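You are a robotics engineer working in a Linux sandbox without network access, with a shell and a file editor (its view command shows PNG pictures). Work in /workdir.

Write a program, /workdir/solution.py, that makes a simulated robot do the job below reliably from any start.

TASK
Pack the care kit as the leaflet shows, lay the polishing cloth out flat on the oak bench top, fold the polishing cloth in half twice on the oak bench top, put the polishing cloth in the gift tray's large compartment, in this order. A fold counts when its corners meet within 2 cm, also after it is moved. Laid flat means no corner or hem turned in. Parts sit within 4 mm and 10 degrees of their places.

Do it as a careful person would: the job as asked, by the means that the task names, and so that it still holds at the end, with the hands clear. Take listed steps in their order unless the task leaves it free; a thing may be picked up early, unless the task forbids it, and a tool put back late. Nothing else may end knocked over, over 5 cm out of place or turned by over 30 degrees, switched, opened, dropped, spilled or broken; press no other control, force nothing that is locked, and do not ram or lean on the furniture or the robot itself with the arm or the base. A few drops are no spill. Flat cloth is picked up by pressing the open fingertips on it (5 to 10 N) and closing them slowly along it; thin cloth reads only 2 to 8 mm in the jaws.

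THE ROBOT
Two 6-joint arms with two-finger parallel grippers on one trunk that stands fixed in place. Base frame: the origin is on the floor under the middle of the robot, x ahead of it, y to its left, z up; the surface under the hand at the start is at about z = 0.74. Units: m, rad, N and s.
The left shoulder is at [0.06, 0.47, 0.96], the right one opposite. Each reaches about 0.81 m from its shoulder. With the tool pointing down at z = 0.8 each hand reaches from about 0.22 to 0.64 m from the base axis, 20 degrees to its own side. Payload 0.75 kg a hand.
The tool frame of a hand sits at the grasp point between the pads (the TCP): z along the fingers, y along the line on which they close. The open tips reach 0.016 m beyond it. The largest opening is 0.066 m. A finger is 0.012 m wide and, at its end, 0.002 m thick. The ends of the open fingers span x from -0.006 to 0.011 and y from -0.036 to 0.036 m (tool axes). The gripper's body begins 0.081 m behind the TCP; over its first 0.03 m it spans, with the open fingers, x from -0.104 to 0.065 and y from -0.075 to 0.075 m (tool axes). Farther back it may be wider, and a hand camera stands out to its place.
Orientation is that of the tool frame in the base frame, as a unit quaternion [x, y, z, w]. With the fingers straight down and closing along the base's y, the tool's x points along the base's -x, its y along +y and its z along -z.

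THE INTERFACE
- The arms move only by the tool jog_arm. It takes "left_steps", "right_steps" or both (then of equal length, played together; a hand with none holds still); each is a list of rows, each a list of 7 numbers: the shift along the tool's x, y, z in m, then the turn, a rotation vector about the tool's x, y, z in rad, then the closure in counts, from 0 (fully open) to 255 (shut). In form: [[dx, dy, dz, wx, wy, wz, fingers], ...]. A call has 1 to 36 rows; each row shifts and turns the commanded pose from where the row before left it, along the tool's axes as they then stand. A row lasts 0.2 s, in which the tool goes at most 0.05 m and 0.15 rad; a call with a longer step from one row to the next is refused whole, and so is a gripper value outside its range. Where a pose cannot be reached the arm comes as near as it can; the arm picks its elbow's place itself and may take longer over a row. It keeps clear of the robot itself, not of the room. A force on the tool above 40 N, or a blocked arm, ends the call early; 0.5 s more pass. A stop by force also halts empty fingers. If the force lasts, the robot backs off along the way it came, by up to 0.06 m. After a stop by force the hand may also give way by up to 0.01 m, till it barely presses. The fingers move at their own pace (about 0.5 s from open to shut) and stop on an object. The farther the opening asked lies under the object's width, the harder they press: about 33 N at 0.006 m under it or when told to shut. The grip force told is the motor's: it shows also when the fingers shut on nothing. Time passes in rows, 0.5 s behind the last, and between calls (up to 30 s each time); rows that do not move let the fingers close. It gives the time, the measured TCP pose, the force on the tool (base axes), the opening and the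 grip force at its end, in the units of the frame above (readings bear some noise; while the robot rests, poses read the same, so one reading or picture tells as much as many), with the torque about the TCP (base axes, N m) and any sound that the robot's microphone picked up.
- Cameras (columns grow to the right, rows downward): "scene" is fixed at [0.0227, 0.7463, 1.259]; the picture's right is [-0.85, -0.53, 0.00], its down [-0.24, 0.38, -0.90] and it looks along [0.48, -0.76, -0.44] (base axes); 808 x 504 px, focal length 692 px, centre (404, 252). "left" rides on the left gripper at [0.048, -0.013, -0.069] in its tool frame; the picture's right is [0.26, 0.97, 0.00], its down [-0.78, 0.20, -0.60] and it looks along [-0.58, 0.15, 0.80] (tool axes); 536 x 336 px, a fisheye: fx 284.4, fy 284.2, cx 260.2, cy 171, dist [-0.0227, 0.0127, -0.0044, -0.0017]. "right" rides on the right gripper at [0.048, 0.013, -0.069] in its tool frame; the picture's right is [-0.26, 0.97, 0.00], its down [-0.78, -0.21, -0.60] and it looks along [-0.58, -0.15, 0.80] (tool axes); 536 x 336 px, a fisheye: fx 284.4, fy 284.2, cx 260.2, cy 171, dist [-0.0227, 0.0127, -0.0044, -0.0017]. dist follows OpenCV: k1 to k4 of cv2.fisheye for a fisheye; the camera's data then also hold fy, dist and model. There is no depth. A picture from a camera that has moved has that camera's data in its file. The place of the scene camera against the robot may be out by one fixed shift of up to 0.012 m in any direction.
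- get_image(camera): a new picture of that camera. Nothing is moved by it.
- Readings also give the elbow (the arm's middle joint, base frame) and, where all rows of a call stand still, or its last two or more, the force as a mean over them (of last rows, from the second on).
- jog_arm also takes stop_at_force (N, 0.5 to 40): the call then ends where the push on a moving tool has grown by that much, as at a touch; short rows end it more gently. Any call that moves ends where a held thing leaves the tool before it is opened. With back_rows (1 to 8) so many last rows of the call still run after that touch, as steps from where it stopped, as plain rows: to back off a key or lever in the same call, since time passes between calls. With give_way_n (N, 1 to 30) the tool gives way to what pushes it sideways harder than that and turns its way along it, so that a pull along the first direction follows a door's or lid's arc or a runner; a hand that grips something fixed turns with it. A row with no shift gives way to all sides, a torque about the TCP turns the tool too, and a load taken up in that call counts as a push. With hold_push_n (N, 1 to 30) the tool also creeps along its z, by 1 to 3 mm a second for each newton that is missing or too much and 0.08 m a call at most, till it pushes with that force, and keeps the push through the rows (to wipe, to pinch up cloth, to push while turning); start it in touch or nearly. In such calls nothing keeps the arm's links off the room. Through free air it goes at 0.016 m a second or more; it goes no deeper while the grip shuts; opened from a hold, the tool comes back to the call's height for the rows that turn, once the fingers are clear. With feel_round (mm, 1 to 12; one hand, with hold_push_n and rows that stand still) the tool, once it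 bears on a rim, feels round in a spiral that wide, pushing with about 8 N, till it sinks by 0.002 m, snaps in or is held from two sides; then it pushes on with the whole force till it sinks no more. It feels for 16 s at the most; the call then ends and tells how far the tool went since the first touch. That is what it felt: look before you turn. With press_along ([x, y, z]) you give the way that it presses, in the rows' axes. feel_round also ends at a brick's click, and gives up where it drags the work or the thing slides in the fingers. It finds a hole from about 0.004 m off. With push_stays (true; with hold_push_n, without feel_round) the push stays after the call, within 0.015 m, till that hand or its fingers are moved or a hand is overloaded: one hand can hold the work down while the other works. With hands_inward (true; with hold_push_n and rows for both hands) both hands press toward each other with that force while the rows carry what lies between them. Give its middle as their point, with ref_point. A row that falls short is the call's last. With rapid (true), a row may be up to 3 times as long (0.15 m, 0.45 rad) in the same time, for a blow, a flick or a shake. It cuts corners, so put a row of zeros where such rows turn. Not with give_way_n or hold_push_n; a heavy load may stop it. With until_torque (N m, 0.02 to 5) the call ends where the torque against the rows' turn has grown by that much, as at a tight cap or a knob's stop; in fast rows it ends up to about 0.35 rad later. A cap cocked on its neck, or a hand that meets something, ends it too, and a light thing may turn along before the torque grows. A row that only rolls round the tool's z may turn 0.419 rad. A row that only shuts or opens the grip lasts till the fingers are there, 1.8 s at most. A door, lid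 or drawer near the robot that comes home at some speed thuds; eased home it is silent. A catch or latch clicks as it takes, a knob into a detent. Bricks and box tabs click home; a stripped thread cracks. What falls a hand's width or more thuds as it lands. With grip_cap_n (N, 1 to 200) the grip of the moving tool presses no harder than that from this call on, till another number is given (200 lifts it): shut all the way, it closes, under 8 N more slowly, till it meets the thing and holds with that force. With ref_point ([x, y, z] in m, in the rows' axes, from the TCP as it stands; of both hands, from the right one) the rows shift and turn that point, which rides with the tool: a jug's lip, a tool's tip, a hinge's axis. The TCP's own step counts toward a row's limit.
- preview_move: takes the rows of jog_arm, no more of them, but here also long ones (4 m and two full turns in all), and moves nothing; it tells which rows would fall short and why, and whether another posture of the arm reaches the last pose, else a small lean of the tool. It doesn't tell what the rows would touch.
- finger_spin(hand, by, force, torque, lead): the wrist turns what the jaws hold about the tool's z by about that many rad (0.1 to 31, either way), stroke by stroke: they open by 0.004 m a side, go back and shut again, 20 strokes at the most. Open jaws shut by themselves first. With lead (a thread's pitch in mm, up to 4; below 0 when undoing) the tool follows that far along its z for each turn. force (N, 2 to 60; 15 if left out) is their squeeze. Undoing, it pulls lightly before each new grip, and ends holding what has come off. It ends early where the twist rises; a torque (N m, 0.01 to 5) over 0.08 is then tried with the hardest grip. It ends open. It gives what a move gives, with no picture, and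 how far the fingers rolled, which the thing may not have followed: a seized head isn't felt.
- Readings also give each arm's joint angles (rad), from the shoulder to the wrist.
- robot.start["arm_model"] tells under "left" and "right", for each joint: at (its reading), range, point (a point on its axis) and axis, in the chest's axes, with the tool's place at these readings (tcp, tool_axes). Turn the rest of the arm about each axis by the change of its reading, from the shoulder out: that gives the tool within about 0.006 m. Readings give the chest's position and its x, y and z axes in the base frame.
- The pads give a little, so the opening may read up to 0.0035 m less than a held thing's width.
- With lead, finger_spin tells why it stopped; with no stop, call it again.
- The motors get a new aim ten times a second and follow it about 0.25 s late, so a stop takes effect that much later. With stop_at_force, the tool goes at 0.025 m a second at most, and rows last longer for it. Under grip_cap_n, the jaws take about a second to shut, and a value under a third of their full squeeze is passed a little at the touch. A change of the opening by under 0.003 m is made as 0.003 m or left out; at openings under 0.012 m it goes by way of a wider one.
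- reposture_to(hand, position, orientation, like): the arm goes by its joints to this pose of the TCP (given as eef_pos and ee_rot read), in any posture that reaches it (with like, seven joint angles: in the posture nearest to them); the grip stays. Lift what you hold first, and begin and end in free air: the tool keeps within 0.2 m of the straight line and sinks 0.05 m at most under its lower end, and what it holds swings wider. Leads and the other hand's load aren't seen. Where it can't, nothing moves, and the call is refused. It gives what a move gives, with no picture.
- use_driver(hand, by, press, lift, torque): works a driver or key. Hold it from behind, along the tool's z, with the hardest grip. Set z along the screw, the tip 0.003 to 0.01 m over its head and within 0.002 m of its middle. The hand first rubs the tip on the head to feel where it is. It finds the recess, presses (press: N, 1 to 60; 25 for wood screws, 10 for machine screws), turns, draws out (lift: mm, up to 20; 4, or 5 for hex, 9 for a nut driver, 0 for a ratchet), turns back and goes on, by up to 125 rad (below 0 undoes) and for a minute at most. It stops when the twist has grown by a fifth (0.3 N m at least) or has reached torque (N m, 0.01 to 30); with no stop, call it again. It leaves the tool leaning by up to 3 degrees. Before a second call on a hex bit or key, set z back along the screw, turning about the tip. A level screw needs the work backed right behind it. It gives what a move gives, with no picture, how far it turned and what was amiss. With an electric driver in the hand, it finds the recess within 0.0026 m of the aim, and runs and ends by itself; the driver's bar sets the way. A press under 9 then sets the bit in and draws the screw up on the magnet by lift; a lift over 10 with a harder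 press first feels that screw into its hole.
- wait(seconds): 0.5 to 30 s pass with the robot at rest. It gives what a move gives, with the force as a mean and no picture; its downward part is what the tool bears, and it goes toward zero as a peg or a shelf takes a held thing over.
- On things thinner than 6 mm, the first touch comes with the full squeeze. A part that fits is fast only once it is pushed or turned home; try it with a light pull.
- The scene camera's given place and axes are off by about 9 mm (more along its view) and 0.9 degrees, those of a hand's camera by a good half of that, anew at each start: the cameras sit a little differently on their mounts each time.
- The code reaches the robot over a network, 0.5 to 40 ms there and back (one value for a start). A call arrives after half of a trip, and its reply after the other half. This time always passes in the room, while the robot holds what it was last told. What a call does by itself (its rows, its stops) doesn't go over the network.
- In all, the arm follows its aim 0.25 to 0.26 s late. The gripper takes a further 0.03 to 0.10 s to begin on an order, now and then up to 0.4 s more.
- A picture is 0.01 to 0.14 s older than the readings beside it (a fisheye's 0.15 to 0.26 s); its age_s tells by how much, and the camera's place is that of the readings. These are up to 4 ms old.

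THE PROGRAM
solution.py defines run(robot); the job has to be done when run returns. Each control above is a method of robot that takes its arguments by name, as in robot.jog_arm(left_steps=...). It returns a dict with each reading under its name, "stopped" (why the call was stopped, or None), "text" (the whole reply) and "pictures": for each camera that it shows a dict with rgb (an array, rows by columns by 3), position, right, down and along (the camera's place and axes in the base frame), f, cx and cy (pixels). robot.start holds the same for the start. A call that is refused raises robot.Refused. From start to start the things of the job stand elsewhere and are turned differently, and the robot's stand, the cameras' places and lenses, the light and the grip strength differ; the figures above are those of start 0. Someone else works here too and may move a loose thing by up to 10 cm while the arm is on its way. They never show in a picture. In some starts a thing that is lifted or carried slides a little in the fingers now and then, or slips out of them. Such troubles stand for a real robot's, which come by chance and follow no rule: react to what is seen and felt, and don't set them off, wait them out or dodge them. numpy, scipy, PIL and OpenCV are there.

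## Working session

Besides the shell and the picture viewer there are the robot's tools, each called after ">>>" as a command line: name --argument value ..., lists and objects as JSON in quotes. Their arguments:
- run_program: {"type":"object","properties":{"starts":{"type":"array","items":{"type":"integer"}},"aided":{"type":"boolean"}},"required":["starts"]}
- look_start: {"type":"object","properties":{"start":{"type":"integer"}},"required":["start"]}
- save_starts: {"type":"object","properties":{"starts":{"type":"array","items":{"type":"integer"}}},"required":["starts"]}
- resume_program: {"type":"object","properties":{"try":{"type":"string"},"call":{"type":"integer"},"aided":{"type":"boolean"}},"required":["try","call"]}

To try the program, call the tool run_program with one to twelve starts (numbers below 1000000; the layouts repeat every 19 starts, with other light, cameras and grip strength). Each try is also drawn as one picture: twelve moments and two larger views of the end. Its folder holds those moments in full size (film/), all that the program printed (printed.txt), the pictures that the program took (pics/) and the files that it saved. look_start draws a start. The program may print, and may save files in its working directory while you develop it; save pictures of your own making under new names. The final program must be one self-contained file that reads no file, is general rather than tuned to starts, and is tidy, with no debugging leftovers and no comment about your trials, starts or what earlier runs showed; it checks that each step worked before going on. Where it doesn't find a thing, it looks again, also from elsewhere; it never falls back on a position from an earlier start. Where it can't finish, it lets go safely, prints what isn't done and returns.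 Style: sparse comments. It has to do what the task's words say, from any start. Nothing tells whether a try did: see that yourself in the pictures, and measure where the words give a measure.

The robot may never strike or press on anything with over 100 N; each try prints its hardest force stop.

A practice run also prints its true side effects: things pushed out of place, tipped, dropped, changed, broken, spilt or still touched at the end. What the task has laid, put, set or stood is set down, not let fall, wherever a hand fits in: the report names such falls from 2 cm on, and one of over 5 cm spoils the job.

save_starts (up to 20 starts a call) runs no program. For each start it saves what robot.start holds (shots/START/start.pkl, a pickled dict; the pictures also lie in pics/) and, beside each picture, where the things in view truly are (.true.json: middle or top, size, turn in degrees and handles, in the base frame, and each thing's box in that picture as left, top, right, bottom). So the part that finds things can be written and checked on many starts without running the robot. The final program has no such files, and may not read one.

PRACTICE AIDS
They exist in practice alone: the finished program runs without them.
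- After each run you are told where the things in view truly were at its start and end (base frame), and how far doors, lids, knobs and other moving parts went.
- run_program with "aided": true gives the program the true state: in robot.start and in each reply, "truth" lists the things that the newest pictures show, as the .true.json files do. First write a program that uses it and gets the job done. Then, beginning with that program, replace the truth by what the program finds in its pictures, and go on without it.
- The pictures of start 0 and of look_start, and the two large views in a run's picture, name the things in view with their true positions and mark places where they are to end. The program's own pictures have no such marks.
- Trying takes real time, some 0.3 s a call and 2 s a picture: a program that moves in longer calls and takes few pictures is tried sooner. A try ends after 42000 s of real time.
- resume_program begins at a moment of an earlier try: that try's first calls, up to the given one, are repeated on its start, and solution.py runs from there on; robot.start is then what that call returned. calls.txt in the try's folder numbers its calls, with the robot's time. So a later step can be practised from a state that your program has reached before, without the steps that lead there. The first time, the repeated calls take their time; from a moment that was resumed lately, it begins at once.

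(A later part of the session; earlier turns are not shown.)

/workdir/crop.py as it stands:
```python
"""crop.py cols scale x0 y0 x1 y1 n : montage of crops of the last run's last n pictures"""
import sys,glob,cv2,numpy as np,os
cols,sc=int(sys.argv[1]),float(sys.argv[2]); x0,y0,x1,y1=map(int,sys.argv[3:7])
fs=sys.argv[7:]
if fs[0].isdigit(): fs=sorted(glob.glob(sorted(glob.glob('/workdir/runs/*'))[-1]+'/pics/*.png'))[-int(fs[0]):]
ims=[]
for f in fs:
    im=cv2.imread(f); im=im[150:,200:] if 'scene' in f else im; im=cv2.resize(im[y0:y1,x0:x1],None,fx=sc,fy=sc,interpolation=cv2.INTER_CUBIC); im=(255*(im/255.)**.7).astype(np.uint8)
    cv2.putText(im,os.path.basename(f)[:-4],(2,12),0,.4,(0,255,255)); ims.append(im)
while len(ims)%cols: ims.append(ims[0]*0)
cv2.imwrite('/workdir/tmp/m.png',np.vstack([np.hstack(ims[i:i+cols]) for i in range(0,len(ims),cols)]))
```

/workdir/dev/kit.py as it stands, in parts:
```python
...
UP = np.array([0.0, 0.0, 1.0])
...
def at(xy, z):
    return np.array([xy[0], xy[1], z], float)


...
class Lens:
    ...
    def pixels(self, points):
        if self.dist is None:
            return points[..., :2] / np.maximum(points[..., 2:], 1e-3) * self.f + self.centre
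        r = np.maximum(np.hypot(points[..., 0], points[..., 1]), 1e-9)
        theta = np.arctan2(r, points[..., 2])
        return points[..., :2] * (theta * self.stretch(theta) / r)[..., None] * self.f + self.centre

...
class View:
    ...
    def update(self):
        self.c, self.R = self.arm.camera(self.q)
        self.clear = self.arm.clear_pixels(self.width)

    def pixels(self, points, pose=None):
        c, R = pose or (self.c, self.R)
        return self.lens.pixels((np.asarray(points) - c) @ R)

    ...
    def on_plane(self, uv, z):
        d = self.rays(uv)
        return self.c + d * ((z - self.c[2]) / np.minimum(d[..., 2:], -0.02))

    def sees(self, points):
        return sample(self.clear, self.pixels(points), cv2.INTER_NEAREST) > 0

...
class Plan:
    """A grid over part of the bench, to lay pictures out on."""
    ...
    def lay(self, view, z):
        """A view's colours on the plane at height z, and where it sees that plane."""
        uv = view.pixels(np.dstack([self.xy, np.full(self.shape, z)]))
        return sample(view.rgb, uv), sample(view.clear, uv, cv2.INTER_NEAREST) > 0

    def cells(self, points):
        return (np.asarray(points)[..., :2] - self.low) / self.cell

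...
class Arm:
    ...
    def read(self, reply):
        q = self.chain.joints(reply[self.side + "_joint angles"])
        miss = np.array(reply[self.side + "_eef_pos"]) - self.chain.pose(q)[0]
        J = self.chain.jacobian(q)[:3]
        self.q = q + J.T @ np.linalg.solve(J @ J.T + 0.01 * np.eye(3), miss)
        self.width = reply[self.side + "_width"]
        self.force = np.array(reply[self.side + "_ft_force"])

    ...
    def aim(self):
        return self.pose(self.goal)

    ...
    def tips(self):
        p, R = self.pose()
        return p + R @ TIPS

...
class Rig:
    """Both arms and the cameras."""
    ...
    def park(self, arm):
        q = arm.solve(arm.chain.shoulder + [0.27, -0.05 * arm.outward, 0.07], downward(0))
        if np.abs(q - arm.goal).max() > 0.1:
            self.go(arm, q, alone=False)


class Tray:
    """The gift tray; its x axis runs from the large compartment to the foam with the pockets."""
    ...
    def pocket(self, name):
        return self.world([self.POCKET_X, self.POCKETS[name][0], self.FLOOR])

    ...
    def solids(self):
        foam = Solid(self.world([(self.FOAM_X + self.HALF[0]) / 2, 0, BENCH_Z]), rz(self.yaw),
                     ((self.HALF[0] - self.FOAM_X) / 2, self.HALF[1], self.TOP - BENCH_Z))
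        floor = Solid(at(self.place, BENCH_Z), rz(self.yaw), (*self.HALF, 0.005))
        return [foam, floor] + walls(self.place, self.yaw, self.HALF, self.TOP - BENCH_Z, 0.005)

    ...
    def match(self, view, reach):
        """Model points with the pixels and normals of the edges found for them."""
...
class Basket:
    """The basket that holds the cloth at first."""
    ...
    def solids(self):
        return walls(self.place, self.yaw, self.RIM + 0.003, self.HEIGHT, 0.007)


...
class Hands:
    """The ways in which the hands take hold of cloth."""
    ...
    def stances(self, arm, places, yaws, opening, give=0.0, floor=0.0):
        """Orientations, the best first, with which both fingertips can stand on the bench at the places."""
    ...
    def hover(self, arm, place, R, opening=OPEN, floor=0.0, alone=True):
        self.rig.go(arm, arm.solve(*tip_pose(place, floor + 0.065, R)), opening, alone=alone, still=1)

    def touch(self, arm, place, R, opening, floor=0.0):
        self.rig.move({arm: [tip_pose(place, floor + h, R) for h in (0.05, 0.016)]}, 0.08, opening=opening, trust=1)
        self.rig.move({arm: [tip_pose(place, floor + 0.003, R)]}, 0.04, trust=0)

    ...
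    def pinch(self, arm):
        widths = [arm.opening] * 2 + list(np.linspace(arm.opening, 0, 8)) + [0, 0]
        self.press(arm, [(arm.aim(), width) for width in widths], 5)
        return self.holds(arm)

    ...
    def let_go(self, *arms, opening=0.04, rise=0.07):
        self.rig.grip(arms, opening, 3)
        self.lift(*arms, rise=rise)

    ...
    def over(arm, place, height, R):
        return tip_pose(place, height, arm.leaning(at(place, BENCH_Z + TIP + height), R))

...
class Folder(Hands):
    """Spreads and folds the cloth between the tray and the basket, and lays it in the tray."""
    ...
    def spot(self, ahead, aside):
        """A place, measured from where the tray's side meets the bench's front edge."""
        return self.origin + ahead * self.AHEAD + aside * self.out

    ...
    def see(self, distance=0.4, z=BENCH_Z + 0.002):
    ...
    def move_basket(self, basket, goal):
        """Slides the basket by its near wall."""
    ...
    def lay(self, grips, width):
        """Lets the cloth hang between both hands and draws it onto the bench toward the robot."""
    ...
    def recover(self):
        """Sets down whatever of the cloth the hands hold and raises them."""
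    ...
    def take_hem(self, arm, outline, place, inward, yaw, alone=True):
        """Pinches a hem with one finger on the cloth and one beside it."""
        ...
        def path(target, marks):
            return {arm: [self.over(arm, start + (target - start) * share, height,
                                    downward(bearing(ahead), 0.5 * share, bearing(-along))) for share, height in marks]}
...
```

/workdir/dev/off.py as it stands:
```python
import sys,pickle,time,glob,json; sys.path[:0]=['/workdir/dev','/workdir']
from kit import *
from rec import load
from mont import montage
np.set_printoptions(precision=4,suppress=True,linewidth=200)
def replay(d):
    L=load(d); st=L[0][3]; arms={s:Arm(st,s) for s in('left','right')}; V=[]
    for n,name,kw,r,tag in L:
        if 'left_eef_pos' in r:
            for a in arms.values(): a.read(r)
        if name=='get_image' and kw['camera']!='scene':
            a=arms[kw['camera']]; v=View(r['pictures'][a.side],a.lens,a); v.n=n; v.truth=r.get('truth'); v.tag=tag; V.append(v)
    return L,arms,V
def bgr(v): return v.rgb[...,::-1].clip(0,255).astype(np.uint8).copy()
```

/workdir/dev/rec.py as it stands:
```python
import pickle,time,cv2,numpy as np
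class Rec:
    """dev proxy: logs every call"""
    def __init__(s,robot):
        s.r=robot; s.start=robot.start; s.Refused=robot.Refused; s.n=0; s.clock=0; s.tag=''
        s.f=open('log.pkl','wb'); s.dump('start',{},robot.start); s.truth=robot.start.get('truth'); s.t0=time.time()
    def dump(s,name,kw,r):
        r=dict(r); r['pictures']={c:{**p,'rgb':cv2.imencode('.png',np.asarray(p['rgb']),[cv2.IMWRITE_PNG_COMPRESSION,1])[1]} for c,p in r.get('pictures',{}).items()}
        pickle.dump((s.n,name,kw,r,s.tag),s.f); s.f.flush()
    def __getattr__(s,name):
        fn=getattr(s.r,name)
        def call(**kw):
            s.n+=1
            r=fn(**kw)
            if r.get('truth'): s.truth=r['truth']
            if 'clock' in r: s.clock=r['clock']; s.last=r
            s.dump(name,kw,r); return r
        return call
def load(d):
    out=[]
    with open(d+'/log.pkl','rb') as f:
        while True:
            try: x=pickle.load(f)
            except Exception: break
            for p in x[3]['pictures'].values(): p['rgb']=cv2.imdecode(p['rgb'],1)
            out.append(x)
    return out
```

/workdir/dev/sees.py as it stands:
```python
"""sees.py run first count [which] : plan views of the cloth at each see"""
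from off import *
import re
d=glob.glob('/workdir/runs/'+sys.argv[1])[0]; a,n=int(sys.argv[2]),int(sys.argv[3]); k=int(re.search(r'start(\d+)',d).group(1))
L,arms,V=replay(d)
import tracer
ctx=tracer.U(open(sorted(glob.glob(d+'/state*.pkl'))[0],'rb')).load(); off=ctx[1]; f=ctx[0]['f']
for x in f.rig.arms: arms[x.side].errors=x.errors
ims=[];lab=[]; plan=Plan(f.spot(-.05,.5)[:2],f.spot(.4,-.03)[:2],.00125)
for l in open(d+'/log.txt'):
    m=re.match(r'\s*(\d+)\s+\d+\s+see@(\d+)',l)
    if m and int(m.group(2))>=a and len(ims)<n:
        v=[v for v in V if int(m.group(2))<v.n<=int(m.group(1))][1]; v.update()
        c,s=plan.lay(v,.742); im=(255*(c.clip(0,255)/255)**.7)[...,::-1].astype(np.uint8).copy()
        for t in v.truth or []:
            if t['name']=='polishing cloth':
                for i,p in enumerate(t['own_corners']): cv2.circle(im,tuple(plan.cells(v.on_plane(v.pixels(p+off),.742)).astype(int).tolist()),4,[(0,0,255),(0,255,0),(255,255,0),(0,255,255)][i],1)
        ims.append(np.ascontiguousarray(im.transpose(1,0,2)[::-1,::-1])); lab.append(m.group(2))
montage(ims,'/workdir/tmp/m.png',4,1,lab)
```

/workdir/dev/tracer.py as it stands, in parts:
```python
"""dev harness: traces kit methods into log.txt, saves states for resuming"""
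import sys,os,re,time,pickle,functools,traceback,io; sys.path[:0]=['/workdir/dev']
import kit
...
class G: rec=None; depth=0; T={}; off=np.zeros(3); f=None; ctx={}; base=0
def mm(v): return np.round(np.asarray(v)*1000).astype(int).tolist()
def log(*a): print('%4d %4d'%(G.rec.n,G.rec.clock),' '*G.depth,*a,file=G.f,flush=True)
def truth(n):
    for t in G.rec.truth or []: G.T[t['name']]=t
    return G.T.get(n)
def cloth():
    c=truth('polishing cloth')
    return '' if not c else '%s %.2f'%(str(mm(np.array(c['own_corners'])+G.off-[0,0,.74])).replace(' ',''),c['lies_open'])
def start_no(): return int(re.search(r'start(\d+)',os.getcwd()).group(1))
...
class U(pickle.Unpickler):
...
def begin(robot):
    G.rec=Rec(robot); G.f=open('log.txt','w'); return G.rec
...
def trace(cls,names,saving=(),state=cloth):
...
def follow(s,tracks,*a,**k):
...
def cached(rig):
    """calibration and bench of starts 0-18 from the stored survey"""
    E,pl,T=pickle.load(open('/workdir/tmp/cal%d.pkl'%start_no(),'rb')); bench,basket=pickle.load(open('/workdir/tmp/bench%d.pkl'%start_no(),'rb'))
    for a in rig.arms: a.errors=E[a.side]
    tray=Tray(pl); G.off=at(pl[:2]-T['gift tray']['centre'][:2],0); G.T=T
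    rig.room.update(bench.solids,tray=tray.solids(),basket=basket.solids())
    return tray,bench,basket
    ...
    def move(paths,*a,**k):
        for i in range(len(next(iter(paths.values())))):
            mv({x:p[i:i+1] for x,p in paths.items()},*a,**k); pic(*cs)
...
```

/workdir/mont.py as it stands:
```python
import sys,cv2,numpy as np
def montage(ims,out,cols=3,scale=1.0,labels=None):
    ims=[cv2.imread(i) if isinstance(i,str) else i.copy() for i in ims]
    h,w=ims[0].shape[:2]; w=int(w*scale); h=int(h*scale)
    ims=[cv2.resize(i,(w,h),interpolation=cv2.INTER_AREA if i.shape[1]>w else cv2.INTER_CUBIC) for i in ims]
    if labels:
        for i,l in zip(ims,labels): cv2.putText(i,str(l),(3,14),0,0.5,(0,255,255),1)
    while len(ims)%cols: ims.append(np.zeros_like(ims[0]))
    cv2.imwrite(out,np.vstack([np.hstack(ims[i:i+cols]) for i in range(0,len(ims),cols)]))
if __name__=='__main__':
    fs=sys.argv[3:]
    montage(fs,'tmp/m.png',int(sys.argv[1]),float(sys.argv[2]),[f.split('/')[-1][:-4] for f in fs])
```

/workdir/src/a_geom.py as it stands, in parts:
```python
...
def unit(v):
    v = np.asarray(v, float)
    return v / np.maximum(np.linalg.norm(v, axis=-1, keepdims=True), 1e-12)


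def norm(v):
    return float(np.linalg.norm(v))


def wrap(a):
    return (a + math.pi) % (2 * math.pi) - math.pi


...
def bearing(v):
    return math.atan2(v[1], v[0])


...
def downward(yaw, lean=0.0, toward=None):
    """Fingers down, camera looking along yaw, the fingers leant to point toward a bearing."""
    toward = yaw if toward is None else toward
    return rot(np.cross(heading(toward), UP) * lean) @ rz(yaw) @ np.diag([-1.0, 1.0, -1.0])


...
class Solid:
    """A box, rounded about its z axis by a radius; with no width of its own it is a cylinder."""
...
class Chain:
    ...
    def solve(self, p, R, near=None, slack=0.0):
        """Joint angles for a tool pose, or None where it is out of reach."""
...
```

```bash
cd /workdir && cat runs/036*/log.txt; python3 crop.py 5 1 50 -150 400 230 14 2>/dev/null; python3 - <<'E'
import glob,cv2
from mont import montage
fs=sorted(glob.glob('runs/036*/pics/*scene.png'))[-14:]
montage([cv2.imread(f)[0:360,280:680] for f in fs],'tmp/m.png',5,.85,range(14))
E
```

```text
 250    0  pic [397, -104, 8] [372, -317, 5] [[399,-81,12],[383,-327,25],[157,-305,-49],[283,-108,3]] 0.65
 252  623  pic [392, -101, 76] [369, -317, 93] [[394,-80,80],[381,-327,113],[159,-322,1],[303,-117,4]] 0.57
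 254  626  pic [398, -102, 224] [372, -317, 235] [[394,-82,230],[385,-328,256],[369,-358,26],[379,-106,20]] 0.13
 256  628  pic [386, -101, 254] [368, -319, 257] [[379,-82,259],[375,-334,278],[362,-355,49],[353,-100,54]] 0.15
 258  630  pic [375, -101, 282] [360, -320, 281] [[365,-82,286],[362,-336,303],[349,-353,76],[345,-98,84]] 0.15
 260  632  pic [362, -99, 295] [356, -319, 299] [[349,-81,300],[352,-336,321],[347,-356,98],[336,-102,97]] 0.15
 262  634  pic [351, -99, 319] [349, -321, 321] [[336,-83,323],[341,-335,342],[333,-358,121],[328,-100,121]] 0.15
 264  637  pic [342, -99, 338] [344, -322, 340] [[325,-84,342],[333,-331,361],[340,-368,148],[316,-109,140]] 0.14
 266  640  pic [505, -99, 333] [513, -317, 320] [[485,-85,327],[502,-328,340],[512,-348,122],[488,-92,143]] 0.12
 268  641  pic [505, -98, 264] [509, -320, 252] [[486,-84,262],[497,-331,271],[504,-351,54],[483,-94,72]] 0.12
 270  644  pic [396, -100, 164] [398, -328, 154] [[380,-87,173],[386,-337,175],[450,-362,1],[418,-108,1]] 0.28
 272  646  pic [272, -101, 63] [278, -334, 55] [[260,-92,77],[264,-341,76],[441,-367,1],[434,-99,3]] 0.62
 273  647    stopped stopped in row 2 (left hand): the force on the tool passed its limit at 40 N (the readings are from 
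 273  647  EXC Stopped('stopped in row 2 (left hand): the force on the tool passed its limit at 40 N (the readings are from after the stop); the commanded pose is now the measured one') [('run', 7), ('lay', 1275), ('move', 97), ('move', 561), ('follow', 68), ('follow', 554), ('play', 532)]
```

View /workdir/tmp/m.png

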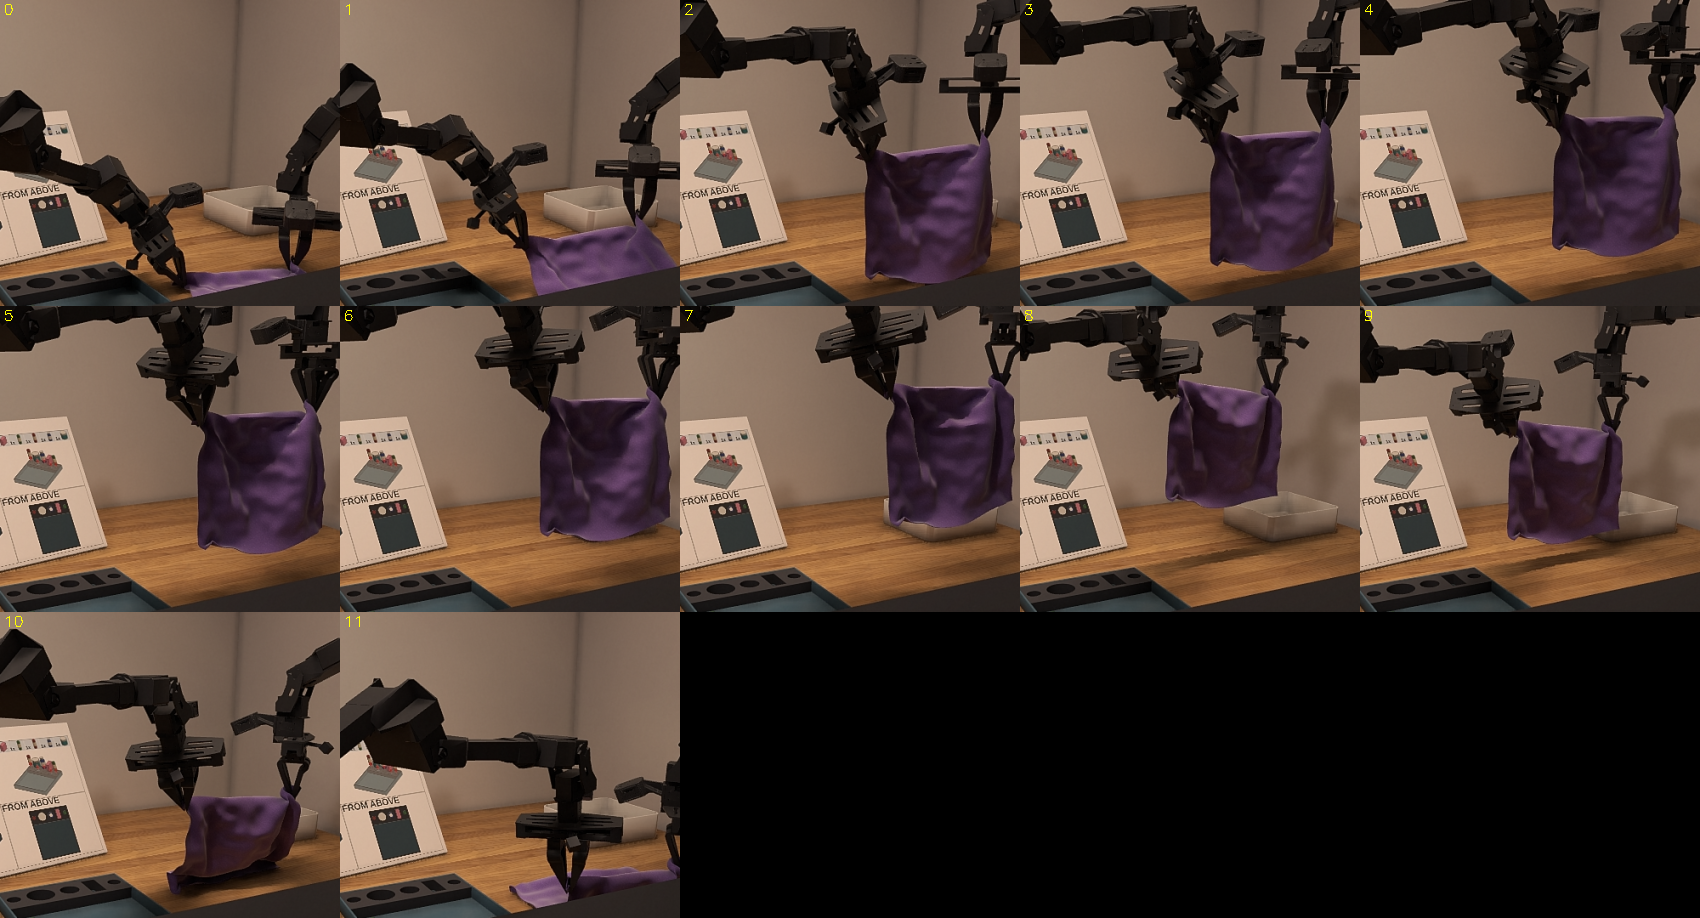

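```bash
cd /workdir && cat > dev/m6.py <<'E'
from off import *
ims=[]
for k in (17,1):
    L,arms,V=replay('runs/035_start%d'%k); E,pl,T=pickle.load(open('tmp/cal%d.pkl'%k,'rb')); off=at(pl[:2]-T['gift tray']['centre'][:2],0)
    for s,a in arms.items(): a.errors=E[s]
    for v in V[2:4]:
        v.update(); plan=Plan((.6,-.6),(.85,-.35),.0006); c,s=plan.lay(v,.755); im=(255*(c.clip(0,255)/200).clip(0,1)**.8)[...,::-1].astype(np.uint8).copy()
        for t in v.truth:
            if t['name']=='polishing cloth':
                for i,p in enumerate(t['own_corners']): cv2.circle(im,tuple(plan.cells(v.on_plane(v.pixels(p+off),.755)).astype(int).tolist()),4,[(0,0,255),(0,255,0),(255,255,0),(0,255,255)][i],1)
        ims.append(np.ascontiguousarray(im.transpose(1,0,2)[::-1,::-1]))
montage(ims,'tmp/m.png',4,1)
E
python3 dev/m6.py
```

```text
(no output)
```

View /workdir/tmp/m.png

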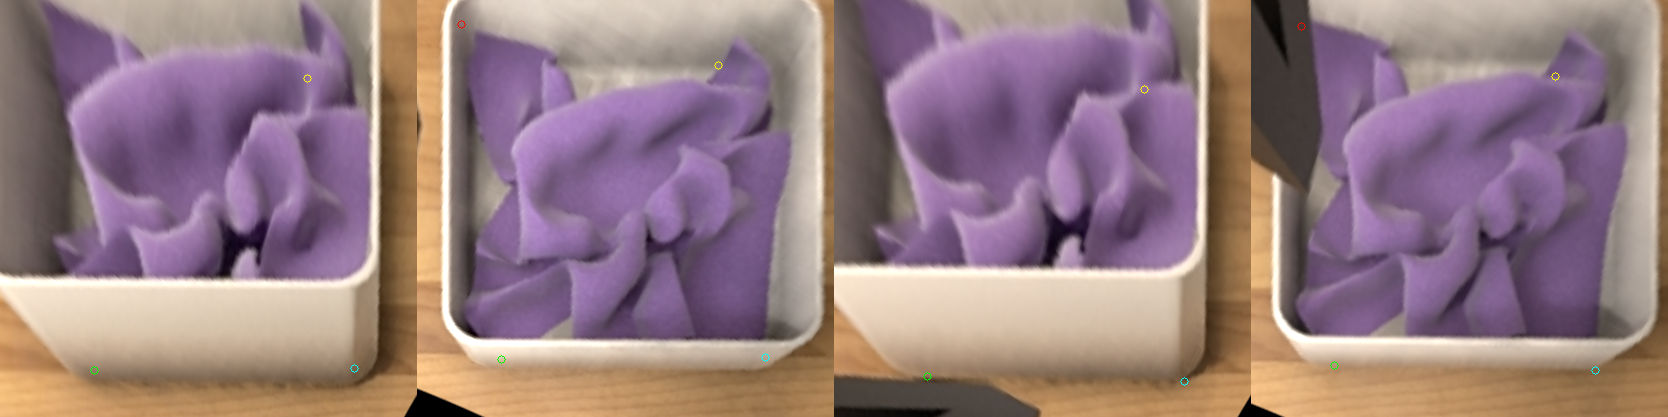

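```bash
cd /workdir && cat > dev/reach.py <<'E'
from off import *
class R:
    Refused=KeyError
    start=pickle.load(open('/workdir/shots/0/start.pkl','rb'))
rig=Rig(R); tray=Tray((.43,.085,0)); rig.room['tray']=tray.solids()
rig.room['parts']=[Solid(tray.pocket(n)+UP*h/2,np.eye(3),(0,0,h/2),rad) for n,rad,h in zip(Tray.POCKETS,(.01,.022,.015,.025,.01),(.064,.048,.076,.046,.064))]
h=Hands(rig)
if __name__=='__main__':
  for x in np.arange(.55,.24,-.03):
    print('%.2f'%x,' '.join(''.join('#' if next(h.stances(rig.left,[np.array([x,y,0])],[a,a+math.pi],.045,.0),None) else '.' for a in np.arange(0,3.1,math.pi/4)) for y in np.arange(-.06,-.27,-.02)))
E
python3 dev/reach.py
cat > solution.py <<'E'
import sys; sys.path[:0]=['/workdir/dev']
from tracer import *
trace(Folder,'see pinch',saving=('see',))
def trail(f,yaw,last):
    arm,start,end=f.main,f.spot(.05,.15),f.spot(.35,.25)
    here,R=arm.tips(),downward(last)
    f.rig.move({arm:[f.over(arm,here,.2,arm.aim()[1]),f.over(arm,here,.42,downward(yaw))]},.18)
    f.rig.follow({arm:[arm.solve(*f.over(arm,start,.4,R))]},.15,still=3)
    f.rig.move({arm:[f.over(arm,start+(end-start)*s,h,R) for s,h in((0,.3),(.75,.07),(1,.035),(1,.012))]},.15)
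    log('tips',mm(arm.tips())); f.let_go(arm); f.last_seen=(start+end)/2
def straight(o,c,s):
    P=o.points[(c.index+s*np.arange(3,80))%len(o.points)]
    for n in range(12,len(P)):
        d=unit(P[n]-P[0])
        if np.abs((P[:n]-P[0])@np.cross(UP,d)).max()>.004: break
    return n,P,d
@guarded
def run(robot):
    rig=Rig(begin(robot)); tray,bench,basket=cached(rig)
    f=Folder(rig,tray,bench,-1); G.ctx=dict(f=f,home=basket,quiet=('basket',)); arm=f.main
    rig.park(rig.left)
    b=G.ctx['b']=f.move_basket(basket,Basket(f.spot(.47,.45),0.))
    off,yaw={0:((0,-.05),0),2:((-.05,0),1.57),4:((0,0),1.57)}[start_no()]
    for _ in range(3):
        place=b.place+at(off,0); R=f.over(arm,place,0,downward(yaw))[1]
        f.hover(arm,place,R,.04,.03); f.touch(arm,place,R,.04,.007)
        if f.pinch(arm):
            try: trail(f,yaw,1.25); break
            except Stopped: pass
        f.let_go(arm,opening=.02,rise=.09)
    for k in range(7):
        o=f.see(); C=np.array(truth('polishing cloth')['own_corners'])+G.off
        if k==6: break
        good=[c for c in o.corners if np.linalg.norm((C-c.place)[:,:2],axis=1).min()<.02] or o.corners
        n,P,d=max((straight(o,c,s) for c in good for s in(1,-1)),key=lambda r:r[0])
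        p=P[min(n-7,67)]; inward=np.cross(UP,d); inward*=np.sign(inward@(o.centre-p))
        log('hem at',2*min(n-7,67)+6,mm(p),'variant',k%2)
        yaw=wrap(2*(bearing(inward)+math.pi/2))/2; skew=wrap(yaw-bearing(inward))
        try:
            f.take_hem(arm,o,p,inward,yaw); trail(f,yaw,wrap(-.32+skew+(math.pi if k%2==0 else 0)))
        except Trouble as e: log(repr(e)[:80]); f.recover()
E
```

```text
0.55 .... .... .... .... .... .... .... .... .... .... ....
0.52 .... .... .... .... .... .... .... .... .... .... ....
0.49 .... .... .... .... .... .... .... .... .... .... ....
0.46 .... ...# ...# .... .... .... .... .... .... .... ....
0.43 ..#. ..## ..## ...# .... .... .... .... .... .... ....
0.40 ..#. ..## ..## ..## ...# .... .... .... .... .... ....
0.37 ..#. ..## ..## ..## ..## ...# .... .... .... .... ....
0.34 ..#. #.## ..## ..## ..## ..## .... .... .... .... ....
0.31 .##. #### ..## ..## ..## ..## ..## .... .... .... ....
0.28 #### #### .### ..## ..## ..#. ..#. .... .... .... ....
0.25 ##.# ##.# .#.. .#.. .... .... .... .... .... .... ....
```

>>> run_program --starts '[0,2,4]' --aided true

```text
start 0: the program ran to its end; ended at 293 s after 126 calls; force stops 0; side effects: care basket was pushed out of place; picture: runs/037_start0/film.png
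truly, at the start (base frame, m): silver dip jar middle [0.445, 0.251, 0.772], turned 136.0 degrees; gem wash bottle middle [0.594, 0.18, 0.755], turned -173.0 degrees; rouge stick middle [0.316, 0.266, 0.78], turned 77.0 degrees; polish stick middle [0.387, 0.24, 0.78], turned 2.0 degrees; buffing block middle [0.367, 0.295, 0.771], turned 167.0 degrees; polishing cloth middle [0.572, -0.428, 0.759], its own corners [[0.676, -0.353, 0.781], [0.496, -0.334, 0.745], [0.464, -0.491, 0.745], [0.646, -0.5, 0.747]], 40% lying open; oak bench top top [0.645, 0.085, 0.74], turned -90.0 degrees; gift tray's large compartment top [0.396, 0.085, 0.745], turned -90.0 degrees; care goods board middle [0.44, 0.265, 0.744], turned -90.0 degrees; gift tray middle [0.43, 0.085, 0.753], turned -90.0 degrees; care kit leaflet middle [0.77, 0.198, 0.873], turned -87.0 degrees
truly, at the end (base frame, m): silver dip jar middle [0.445, 0.251, 0.772], turned 136.0 degrees; gem wash bottle middle [0.594, 0.18, 0.755], turned -173.0 degrees; rouge stick middle [0.316, 0.266, 0.78], turned 77.0 degrees; polish stick middle [0.387, 0.24, 0.78], turned 2.0 degrees; buffing block middle [0.367, 0.295, 0.771], turned 167.0 degrees; polishing cloth middle [0.522, -0.233, 0.752], its own corners [[0.463, -0.11, 0.741], [0.457, -0.216, 0.771], [0.561, -0.343, 0.745], [0.444, -0.271, 0.742]], 35% lying open; oak bench top top [0.645, 0.085, 0.74], turned -90.0 degrees; gift tray's large compartment top [0.396, 0.085, 0.745], turned -90.0 degrees; care goods board middle [0.44, 0.265, 0.744], turned -90.0 degrees; gift tray middle [0.43, 0.085, 0.753], turned -90.0 degrees

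start 2: the program ran to its end; ended at 301 s after 126 calls; force stops 0; side effects: care basket was pushed out of place; picture: runs/037_start2/film.png
truly, at the start (base frame, m): silver dip jar middle [0.404, 0.24, 0.772], turned 163.0 degrees; gem wash bottle middle [0.562, 0.265, 0.786], turned -90.0 degrees; rouge stick middle [0.507, 0.265, 0.78], turned -90.0 degrees; polish stick middle [0.352, 0.351, 0.75], turned -180.0 degrees; buffing block middle [0.305, 0.242, 0.771], turned -4.0 degrees; polishing cloth middle [0.484, -0.341, 0.759], its own corners [[0.559, -0.238, 0.781], [0.382, -0.275, 0.745], [0.4, -0.434, 0.745], [0.576, -0.387, 0.747]], 41% lying open; oak bench top top [0.645, 0.085, 0.74], turned -90.0 degrees; gift tray's large compartment top [0.396, 0.085, 0.745], turned -90.0 degrees; gift tray middle [0.43, 0.085, 0.753], turned -90.0 degrees; care goods board middle [0.44, 0.265, 0.744], turned -90.0 degrees; small basket middle [0.48, -0.34, 0.77], turned -84.0 degrees
truly, at the end (base frame, m): silver dip jar middle [0.404, 0.24, 0.772], turned 163.0 degrees; gem wash bottle middle [0.562, 0.265, 0.786], turned -90.0 degrees; rouge stick middle [0.507, 0.265, 0.78], turned -90.0 degrees; polish stick middle [0.352, 0.351, 0.75], turned -180.0 degrees; buffing block middle [0.305, 0.242, 0.771], turned -4.0 degrees; polishing cloth middle [0.508, -0.241, 0.75], its own corners [[0.467, -0.266, 0.741], [0.365, -0.2, 0.753], [0.514, -0.251, 0.741], [0.525, -0.327, 0.747]], 39% lying open; oak bench top top [0.645, 0.085, 0.74], turned -90.0 degrees; gift tray's large compartment top [0.396, 0.085, 0.745], turned -90.0 degrees; care goods board middle [0.44, 0.265, 0.744], turned -90.0 degrees; gift tray middle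 [0.43, 0.085, 0.753], turned -90.0 degrees; teal t-shirt middle [0.627, 0.63, 0.766], its own corners (two of the hem, then the upper outer ends) [[0.604, 0.685, 0.746], [0.651, 0.66, 0.742], [0.593, 0.621, 0.741], [0.773, 0.632, 0.747]], the middle of its top edge [0.665, 0.591, 0.742], 20% lying open

start 4: the program ran to its end; ended at 285 s after 126 calls; force stops 0; side effects: care basket was pushed out of place; picture: runs/037_start4/film.png
truly, at the start (base frame, m): silver dip jar middle [0.443, 0.265, 0.772], turned -90.0 degrees; gem wash bottle middle [0.636, 0.238, 0.755], turned 85.0 degrees; rouge stick middle [0.386, 0.287, 0.78], turned -91.0 degrees; polish stick middle [0.538, 0.344, 0.75], turned -180.0 degrees; buffing block middle [0.326, 0.265, 0.771], turned -90.0 degrees; polishing cloth middle [0.523, -0.386, 0.759], its own corners [[0.632, -0.319, 0.781], [0.454, -0.287, 0.745], [0.411, -0.441, 0.745], [0.592, -0.463, 0.747]], 40% lying open; oak bench top top [0.645, 0.085, 0.74], turned -90.0 degrees; gift tray's large compartment top [0.396, 0.085, 0.745], turned -90.0 degrees; gift tray middle [0.43, 0.085, 0.753], turned -90.0 degrees; care goods board middle [0.44, 0.265, 0.744], turned -90.0 degrees; small basket middle [0.52, -0.384, 0.77], turned -106.0 degrees
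truly, at the end (base frame, m): silver dip jar middle [0.443, 0.265, 0.772], turned -90.0 degrees; gem wash bottle middle [0.636, 0.238, 0.755], turned 85.0 degrees; rouge stick middle [0.386, 0.287, 0.78], turned -91.0 degrees; polish stick middle [0.538, 0.344, 0.75], turned -180.0 degrees; buffing block middle [0.326, 0.265, 0.771], turned -90.0 degrees; polishing cloth middle [0.483, -0.238, 0.75], its own corners [[0.515, -0.152, 0.741], [0.562, -0.326, 0.741], [0.351, -0.274, 0.748], [0.392, -0.177, 0.741]], 41% lying open; oak bench top top [0.645, 0.085, 0.74], turned -90.0 degrees; gift tray's large compartment top [0.396, 0.085, 0.745], turned -90.0 degrees; care goods board middle [0.44, 0.265, 0.744], turned -90.0 degrees; gift tray middle [0.43, 0.085, 0.753], turned -90.0 degrees; teal t-shirt middle [0.627, 0.63, 0.766], its own corners (two of the hem, then the upper outer ends) [[0.604, 0.685, 0.746], [0.651, 0.66, 0.742], [0.593, 0.621, 0.741], [0.773, 0.632, 0.747]], the middle of its top edge [0.665, 0.591, 0.742], 20% lying open
```

```bash
cd /workdir && for d in runs/037_*; do echo $d; grep -v "see@" $d/log.txt | sed 's/\[\[.*//' | cut -c1-100 | tr '\n' ';' | tr -s ' '; echo; done; python3 - <<'E'
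s=open('dev/sees.py').read()
s=s.replace("for l in open","def one(d):\n  pass\nfor l in open") if 0 else s
open('dev/sees.py','w').write('''"""sees.py runs first count [cols] : plan views of the cloth at each see"""
from off import *
import re,tracer
ims=[];lab=[]; a,n=int(sys.argv[2]),int(sys.argv[3]); cols=int(sys.argv[4]) if len(sys.argv)>4 else 7
for d in sorted(glob.glob('/workdir/runs/'+sys.argv[1])):
    L,arms,V=replay(d); k=0
    ctx=tracer.U(open(sorted(glob.glob(d+'/state*.pkl'))[0],'rb')).load(); off=ctx[1]; f=ctx[0]['f']
    for x in f.rig.arms: arms[x.side].errors=x.errors
    plan=Plan(f.spot(-.04,.42)[:2],f.spot(.4,-.02)[:2],.44*cols/1700)
    for l in open(d+'/log.txt'):
        m=re.match(r'\\s*(\\d+)\\s+\\d+\\s+see@(\\d+)',l)
        if m and int(m.group(2))>=a and k<n:
            vs=[v for v in V if int(m.group(2))<v.n<=int(m.group(1))]; k+=1; im=np.zeros(plan.shape+(3,))
            if not vs: continue
            for v in vs+[vs[min(1,len(vs)-1)]]:
                v.update(); c,s=plan.lay(v,.742); im[s]=c[s]
            im=(255*(im.clip(0,230)/230)**.8)[...,::-1].astype(np.uint8).copy()
            for t in v.truth or []:
                if t['name']=='polishing cloth':
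                    for i,p in enumerate(t['own_corners']): cv2.circle(im,tuple(plan.cells(v.on_plane(v.pixels(p+off),.742)).astype(int).tolist()),3,[(0,0,255),(0,255,0),(255,255,0),(0,255,255)][i],1)
            ims.append(np.ascontiguousarray(im.transpose(1,0,2)[::-1,::-1])); lab.append(d.split('start')[1]+':'+m.group(2))
montage(ims,'/workdir/tmp/m.png',cols,1,lab)
''')
E
python3 dev/sees.py '037_*' 0 7
```

```text
runs/037_start0
 19 39 pinch@18 right True w66.0/2.0 ; 22 52 tips [606, -274, 749]; 30 63 hem at 116 [471, -198, 0] variant 0; 35 76 pinch@34 right True w66.0/5.5 ; 38 89 tips [608, -273, 752]; 46 104 hem at 68 [432, -249, 0] variant 1; 51 118 pinch@50 right True w66.0/6.8 ; 54 129 tips [605, -270, 749]; 62 140 hem at 134 [492, -323, 0] variant 0; 67 149 pinch@66 right True w66.0/2.0 ; 70 162 tips [607, -270, 749]; 78 173 hem at 116 [420, -290, 0] variant 1; 83 182 pinch@82 right True w66.0/2.1 ; 86 194 tips [608, -275, 750]; 94 209 hem at 116 [525, -174, 0] variant 0; 99 223 pinch@98 right True w66.0/6.0 ; 102 236 tips [606, -274, 746]; 110 250 hem at 84 [481, -118, 0] variant 1; 115 268 pinch@114 right True w66.0/2.3 ; 118 281 tips [610, -271, 755];
runs/037_start2
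 19 47 pinch@18 right True w65.9/8.6 ; 22 60 tips [600, -276, 751]; 30 73 hem at 122 [485, -311, 0] variant 0; 35 81 pinch@34 right True w65.9/5.9 ; 38 95 tips [600, -273, 749]; 46 107 hem at 98 [529, -196, 0] variant 1; 51 117 pinch@50 right True w65.9/2.0 ; 54 129 tips [598, -275, 748]; 62 141 hem at 140 [475, -288, 0] variant 0; 67 155 pinch@66 right True w65.9/9.0 ; 70 168 tips [600, -274, 749]; 78 181 hem at 104 [600, -226, 0] variant 1; 83 195 pinch@82 right True w65.9/8.2 ; 86 208 tips [602, -274, 753]; 94 221 hem at 92 [547, -359, 0] variant 0; 99 234 pinch@98 right True w65.9/3.5 ; 102 247 tips [601, -274, 750]; 110 259 hem at 92 [561, -226, 0] variant 1; 115 275 pinch@114 right True w65.9/3.9 ; 118 289 tips [600, -274, 750];
runs/037_start4
 19 41 pinch@18 right True w65.9/1.7 ; 22 54 tips [598, -273, 751]; 30 65 hem at 112 [473, -321, 0] variant 0; 35 79 pinch@34 right True w65.9/8.8 ; 38 93 tips [593, -270, 749]; 46 104 hem at 140 [469, -302, 0] variant 1; 51 119 pinch@50 right True w65.9/5.3 ; 54 131 tips [593, -272, 746]; 62 146 hem at 102 [404, -327, 0] variant 0; 67 155 pinch@66 right True w65.9/2.1 ; 70 168 tips [596, -272, 747]; 78 179 hem at 110 [450, -120, 0] variant 1; 83 188 pinch@82 right True w65.9/8.6 ; 86 200 tips [596, -270, 750]; 94 211 hem at 104 [415, -168, 0] variant 0; 99 224 pinch@98 right True w65.9/7.3 ; 102 238 tips [592, -270, 746]; 110 253 hem at 76 [375, -191, 0] variant 1; 115 262 pinch@114 right True w65.9/2.3 ; 118 274 tips [594, -271, 745];
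```

View /workdir/tmp/m.png

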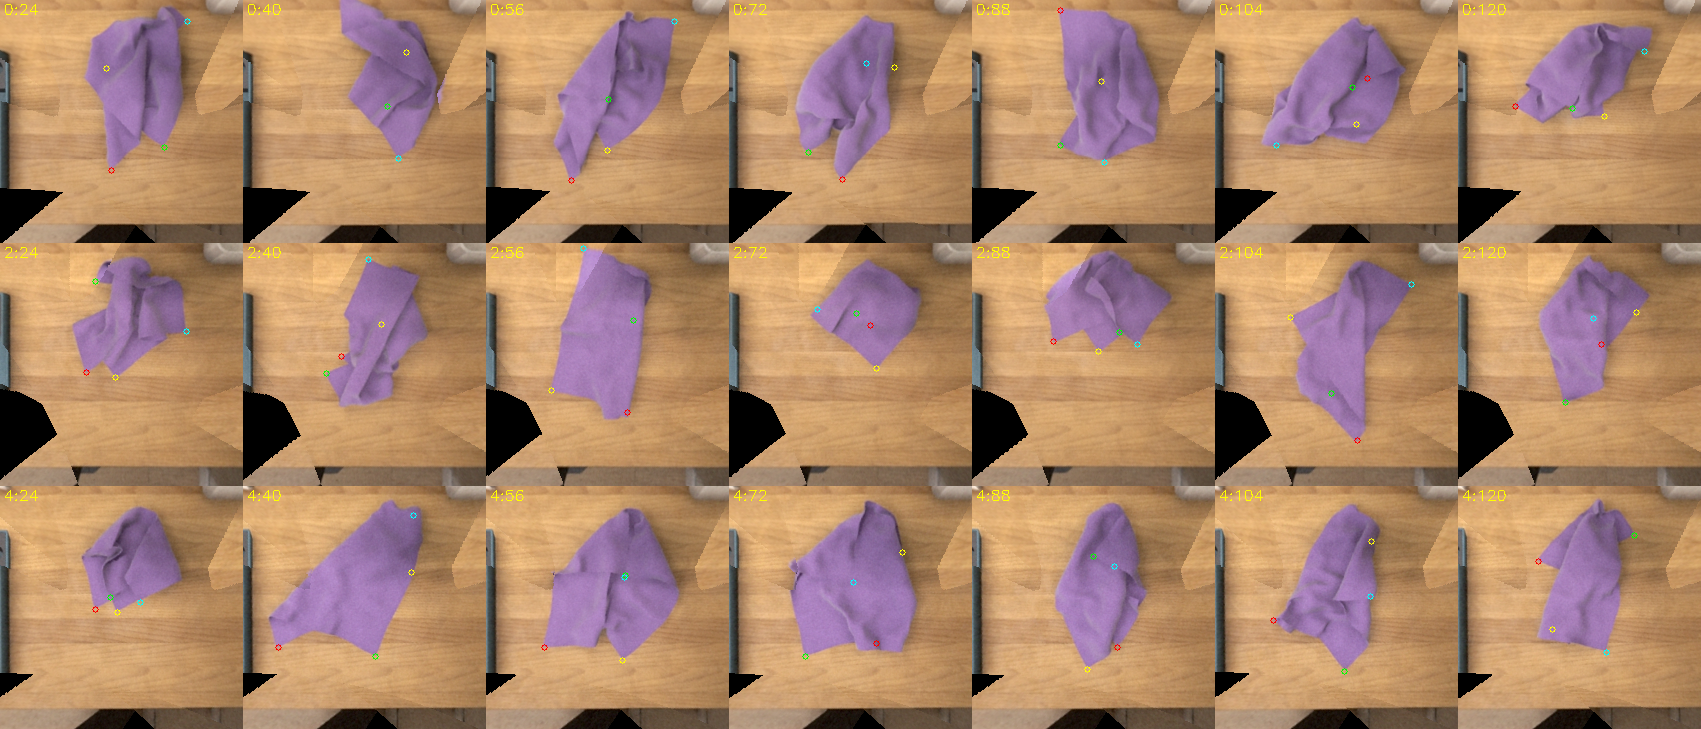

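```bash
cd /workdir && python3 - <<'E'
import sys; sys.path[:0]=['dev']
from rec import load
for d in ('035_start6','036_start6'):
  for n,name,kw,r,tag in load('runs/'+d):
    if r.get('stopped') and 'force' in r['stopped'] or (d[:3]=='036' and n in(266,270,272)): print(d,n,tag,[(r[s+'_eef_pos'],r[s+'_ft_force'],r[s+'_ft_torque']) for s in('left','right')],(r.get('stopped') or '')[:50])
E
python3 mont.py 3 1 runs/033_start6/pics/002_left.png runs/033_start6/pics/003_right.png runs/036_start6/film/$(ls runs/036_start6/film | tail -1)
```

```text
035_start6 83 pinch [([0.3314, 0.4147, 1.0284], [1.4, -1.3, 1.3], [0.11, 0.19, 0.0]), ([0.3386, -0.4039, 0.7564], [0.9, 0.9, -0.3], [-0.06, 0.01, 0.07])] stopped in row 8 (right hand): the force on the toTraceback (most recent call last):
  File "<stdin>", line 5, in <module>
KeyError: 'left_eef_pos'
```

View /workdir/tmp/m.png

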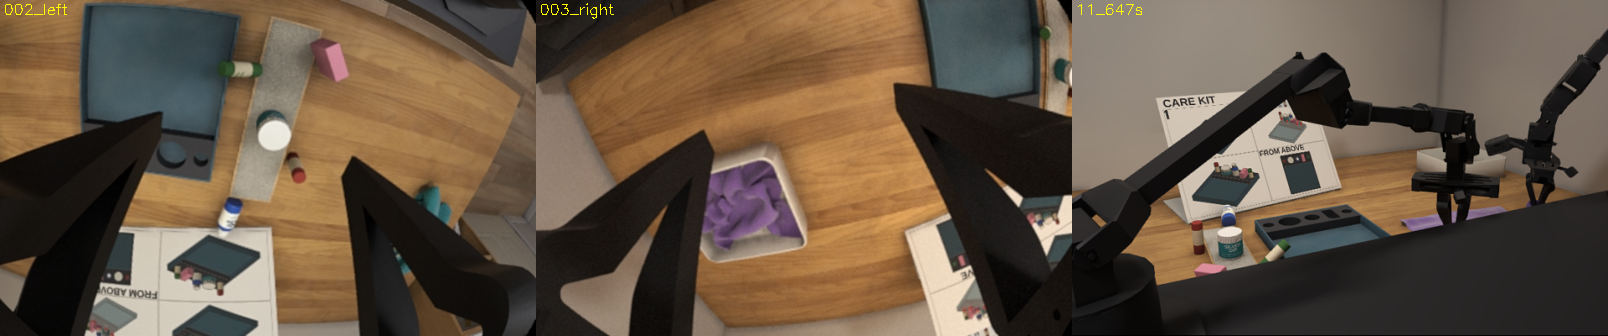

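```bash
cd /workdir && python3 - <<'E'
import sys; sys.path[:0]=['dev']
from rec import load
for n,name,kw,r,tag in load('runs/036_start6'):
    if n>=263 and 'left_eef_pos' in r: print(n,[(r[s+'_eef_pos'],r[s+'_ft_force']) for s in('left','right')],(r.get('stopped') or '')[:20])
for n,name,kw,r,tag in load('runs/035_start6'):
    if n==83: print(r['text'][:600])
E
```

```text
263 [([0.3406, -0.0959, 1.093], [5.5, -21.3, -2.1]), ([0.3484, -0.3191, 1.0937], [2.9, 13.7, -7.2])] 
265 [([0.5009, -0.0895, 1.0855], [-12.9, 0.6, -5.1]), ([0.5179, -0.3176, 1.0726], [-20.3, 7.0, -7.9])] 
267 [([0.5019, -0.0906, 1.0182], [-16.6, 6.3, -6.1]), ([0.5128, -0.3199, 1.0044], [18.3, 20.2, 5.4])] 
269 [([0.3962, -0.0998, 0.9198], [-13.2, 3.1, -5.1]), ([0.4017, -0.3275, 0.9078], [12.6, 23.0, 0.9])] 
271 [([0.274, -0.1059, 0.8181], [-8.7, -3.8, -0.9]), ([0.2808, -0.3325, 0.8087], [4.9, 24.8, 6.7])] 
273 [([0.2228, -0.1068, 0.8002], [-3.6, 3.6, -1.4]), ([0.2375, -0.3257, 0.8041], [-6.8, 2.1, 1.8])] stopped in row 2 (le
clock: 216.2
left_eef_pos: [0.3314, 0.4147, 1.0284]
left_ee_rot: [-0.02, 0.999, -0.024, 0.004]
left_ft_force: [1.4, -1.3, 1.3]
left_mean force: [10.12, -2.43, 3.02]
left_ft_torque: [0.11, 0.19, 0.0]
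left_width: 0.0659
left_grasp_force: 0.0
left_joint angles: [0.168, -0.276, 0.0, 1.97, 0.047, 1.431, 0.201]
left_elbow: [0.036, 0.474, 1.2649]
right_eef_pos: [0.3386, -0.4039, 0.7564]
right_ee_rot: [0.718, -0.696, -0.005, -0.001]
right_ft_force: [0.9, 0.9, -0.3]
right_mean force: [0.8, -0.62, 12.83]
right_ft_torque: [-0.06, 0.01, 0.07]
right_width: 0.0156
right_grasp_force: 1.8
right_joint angles: 
```

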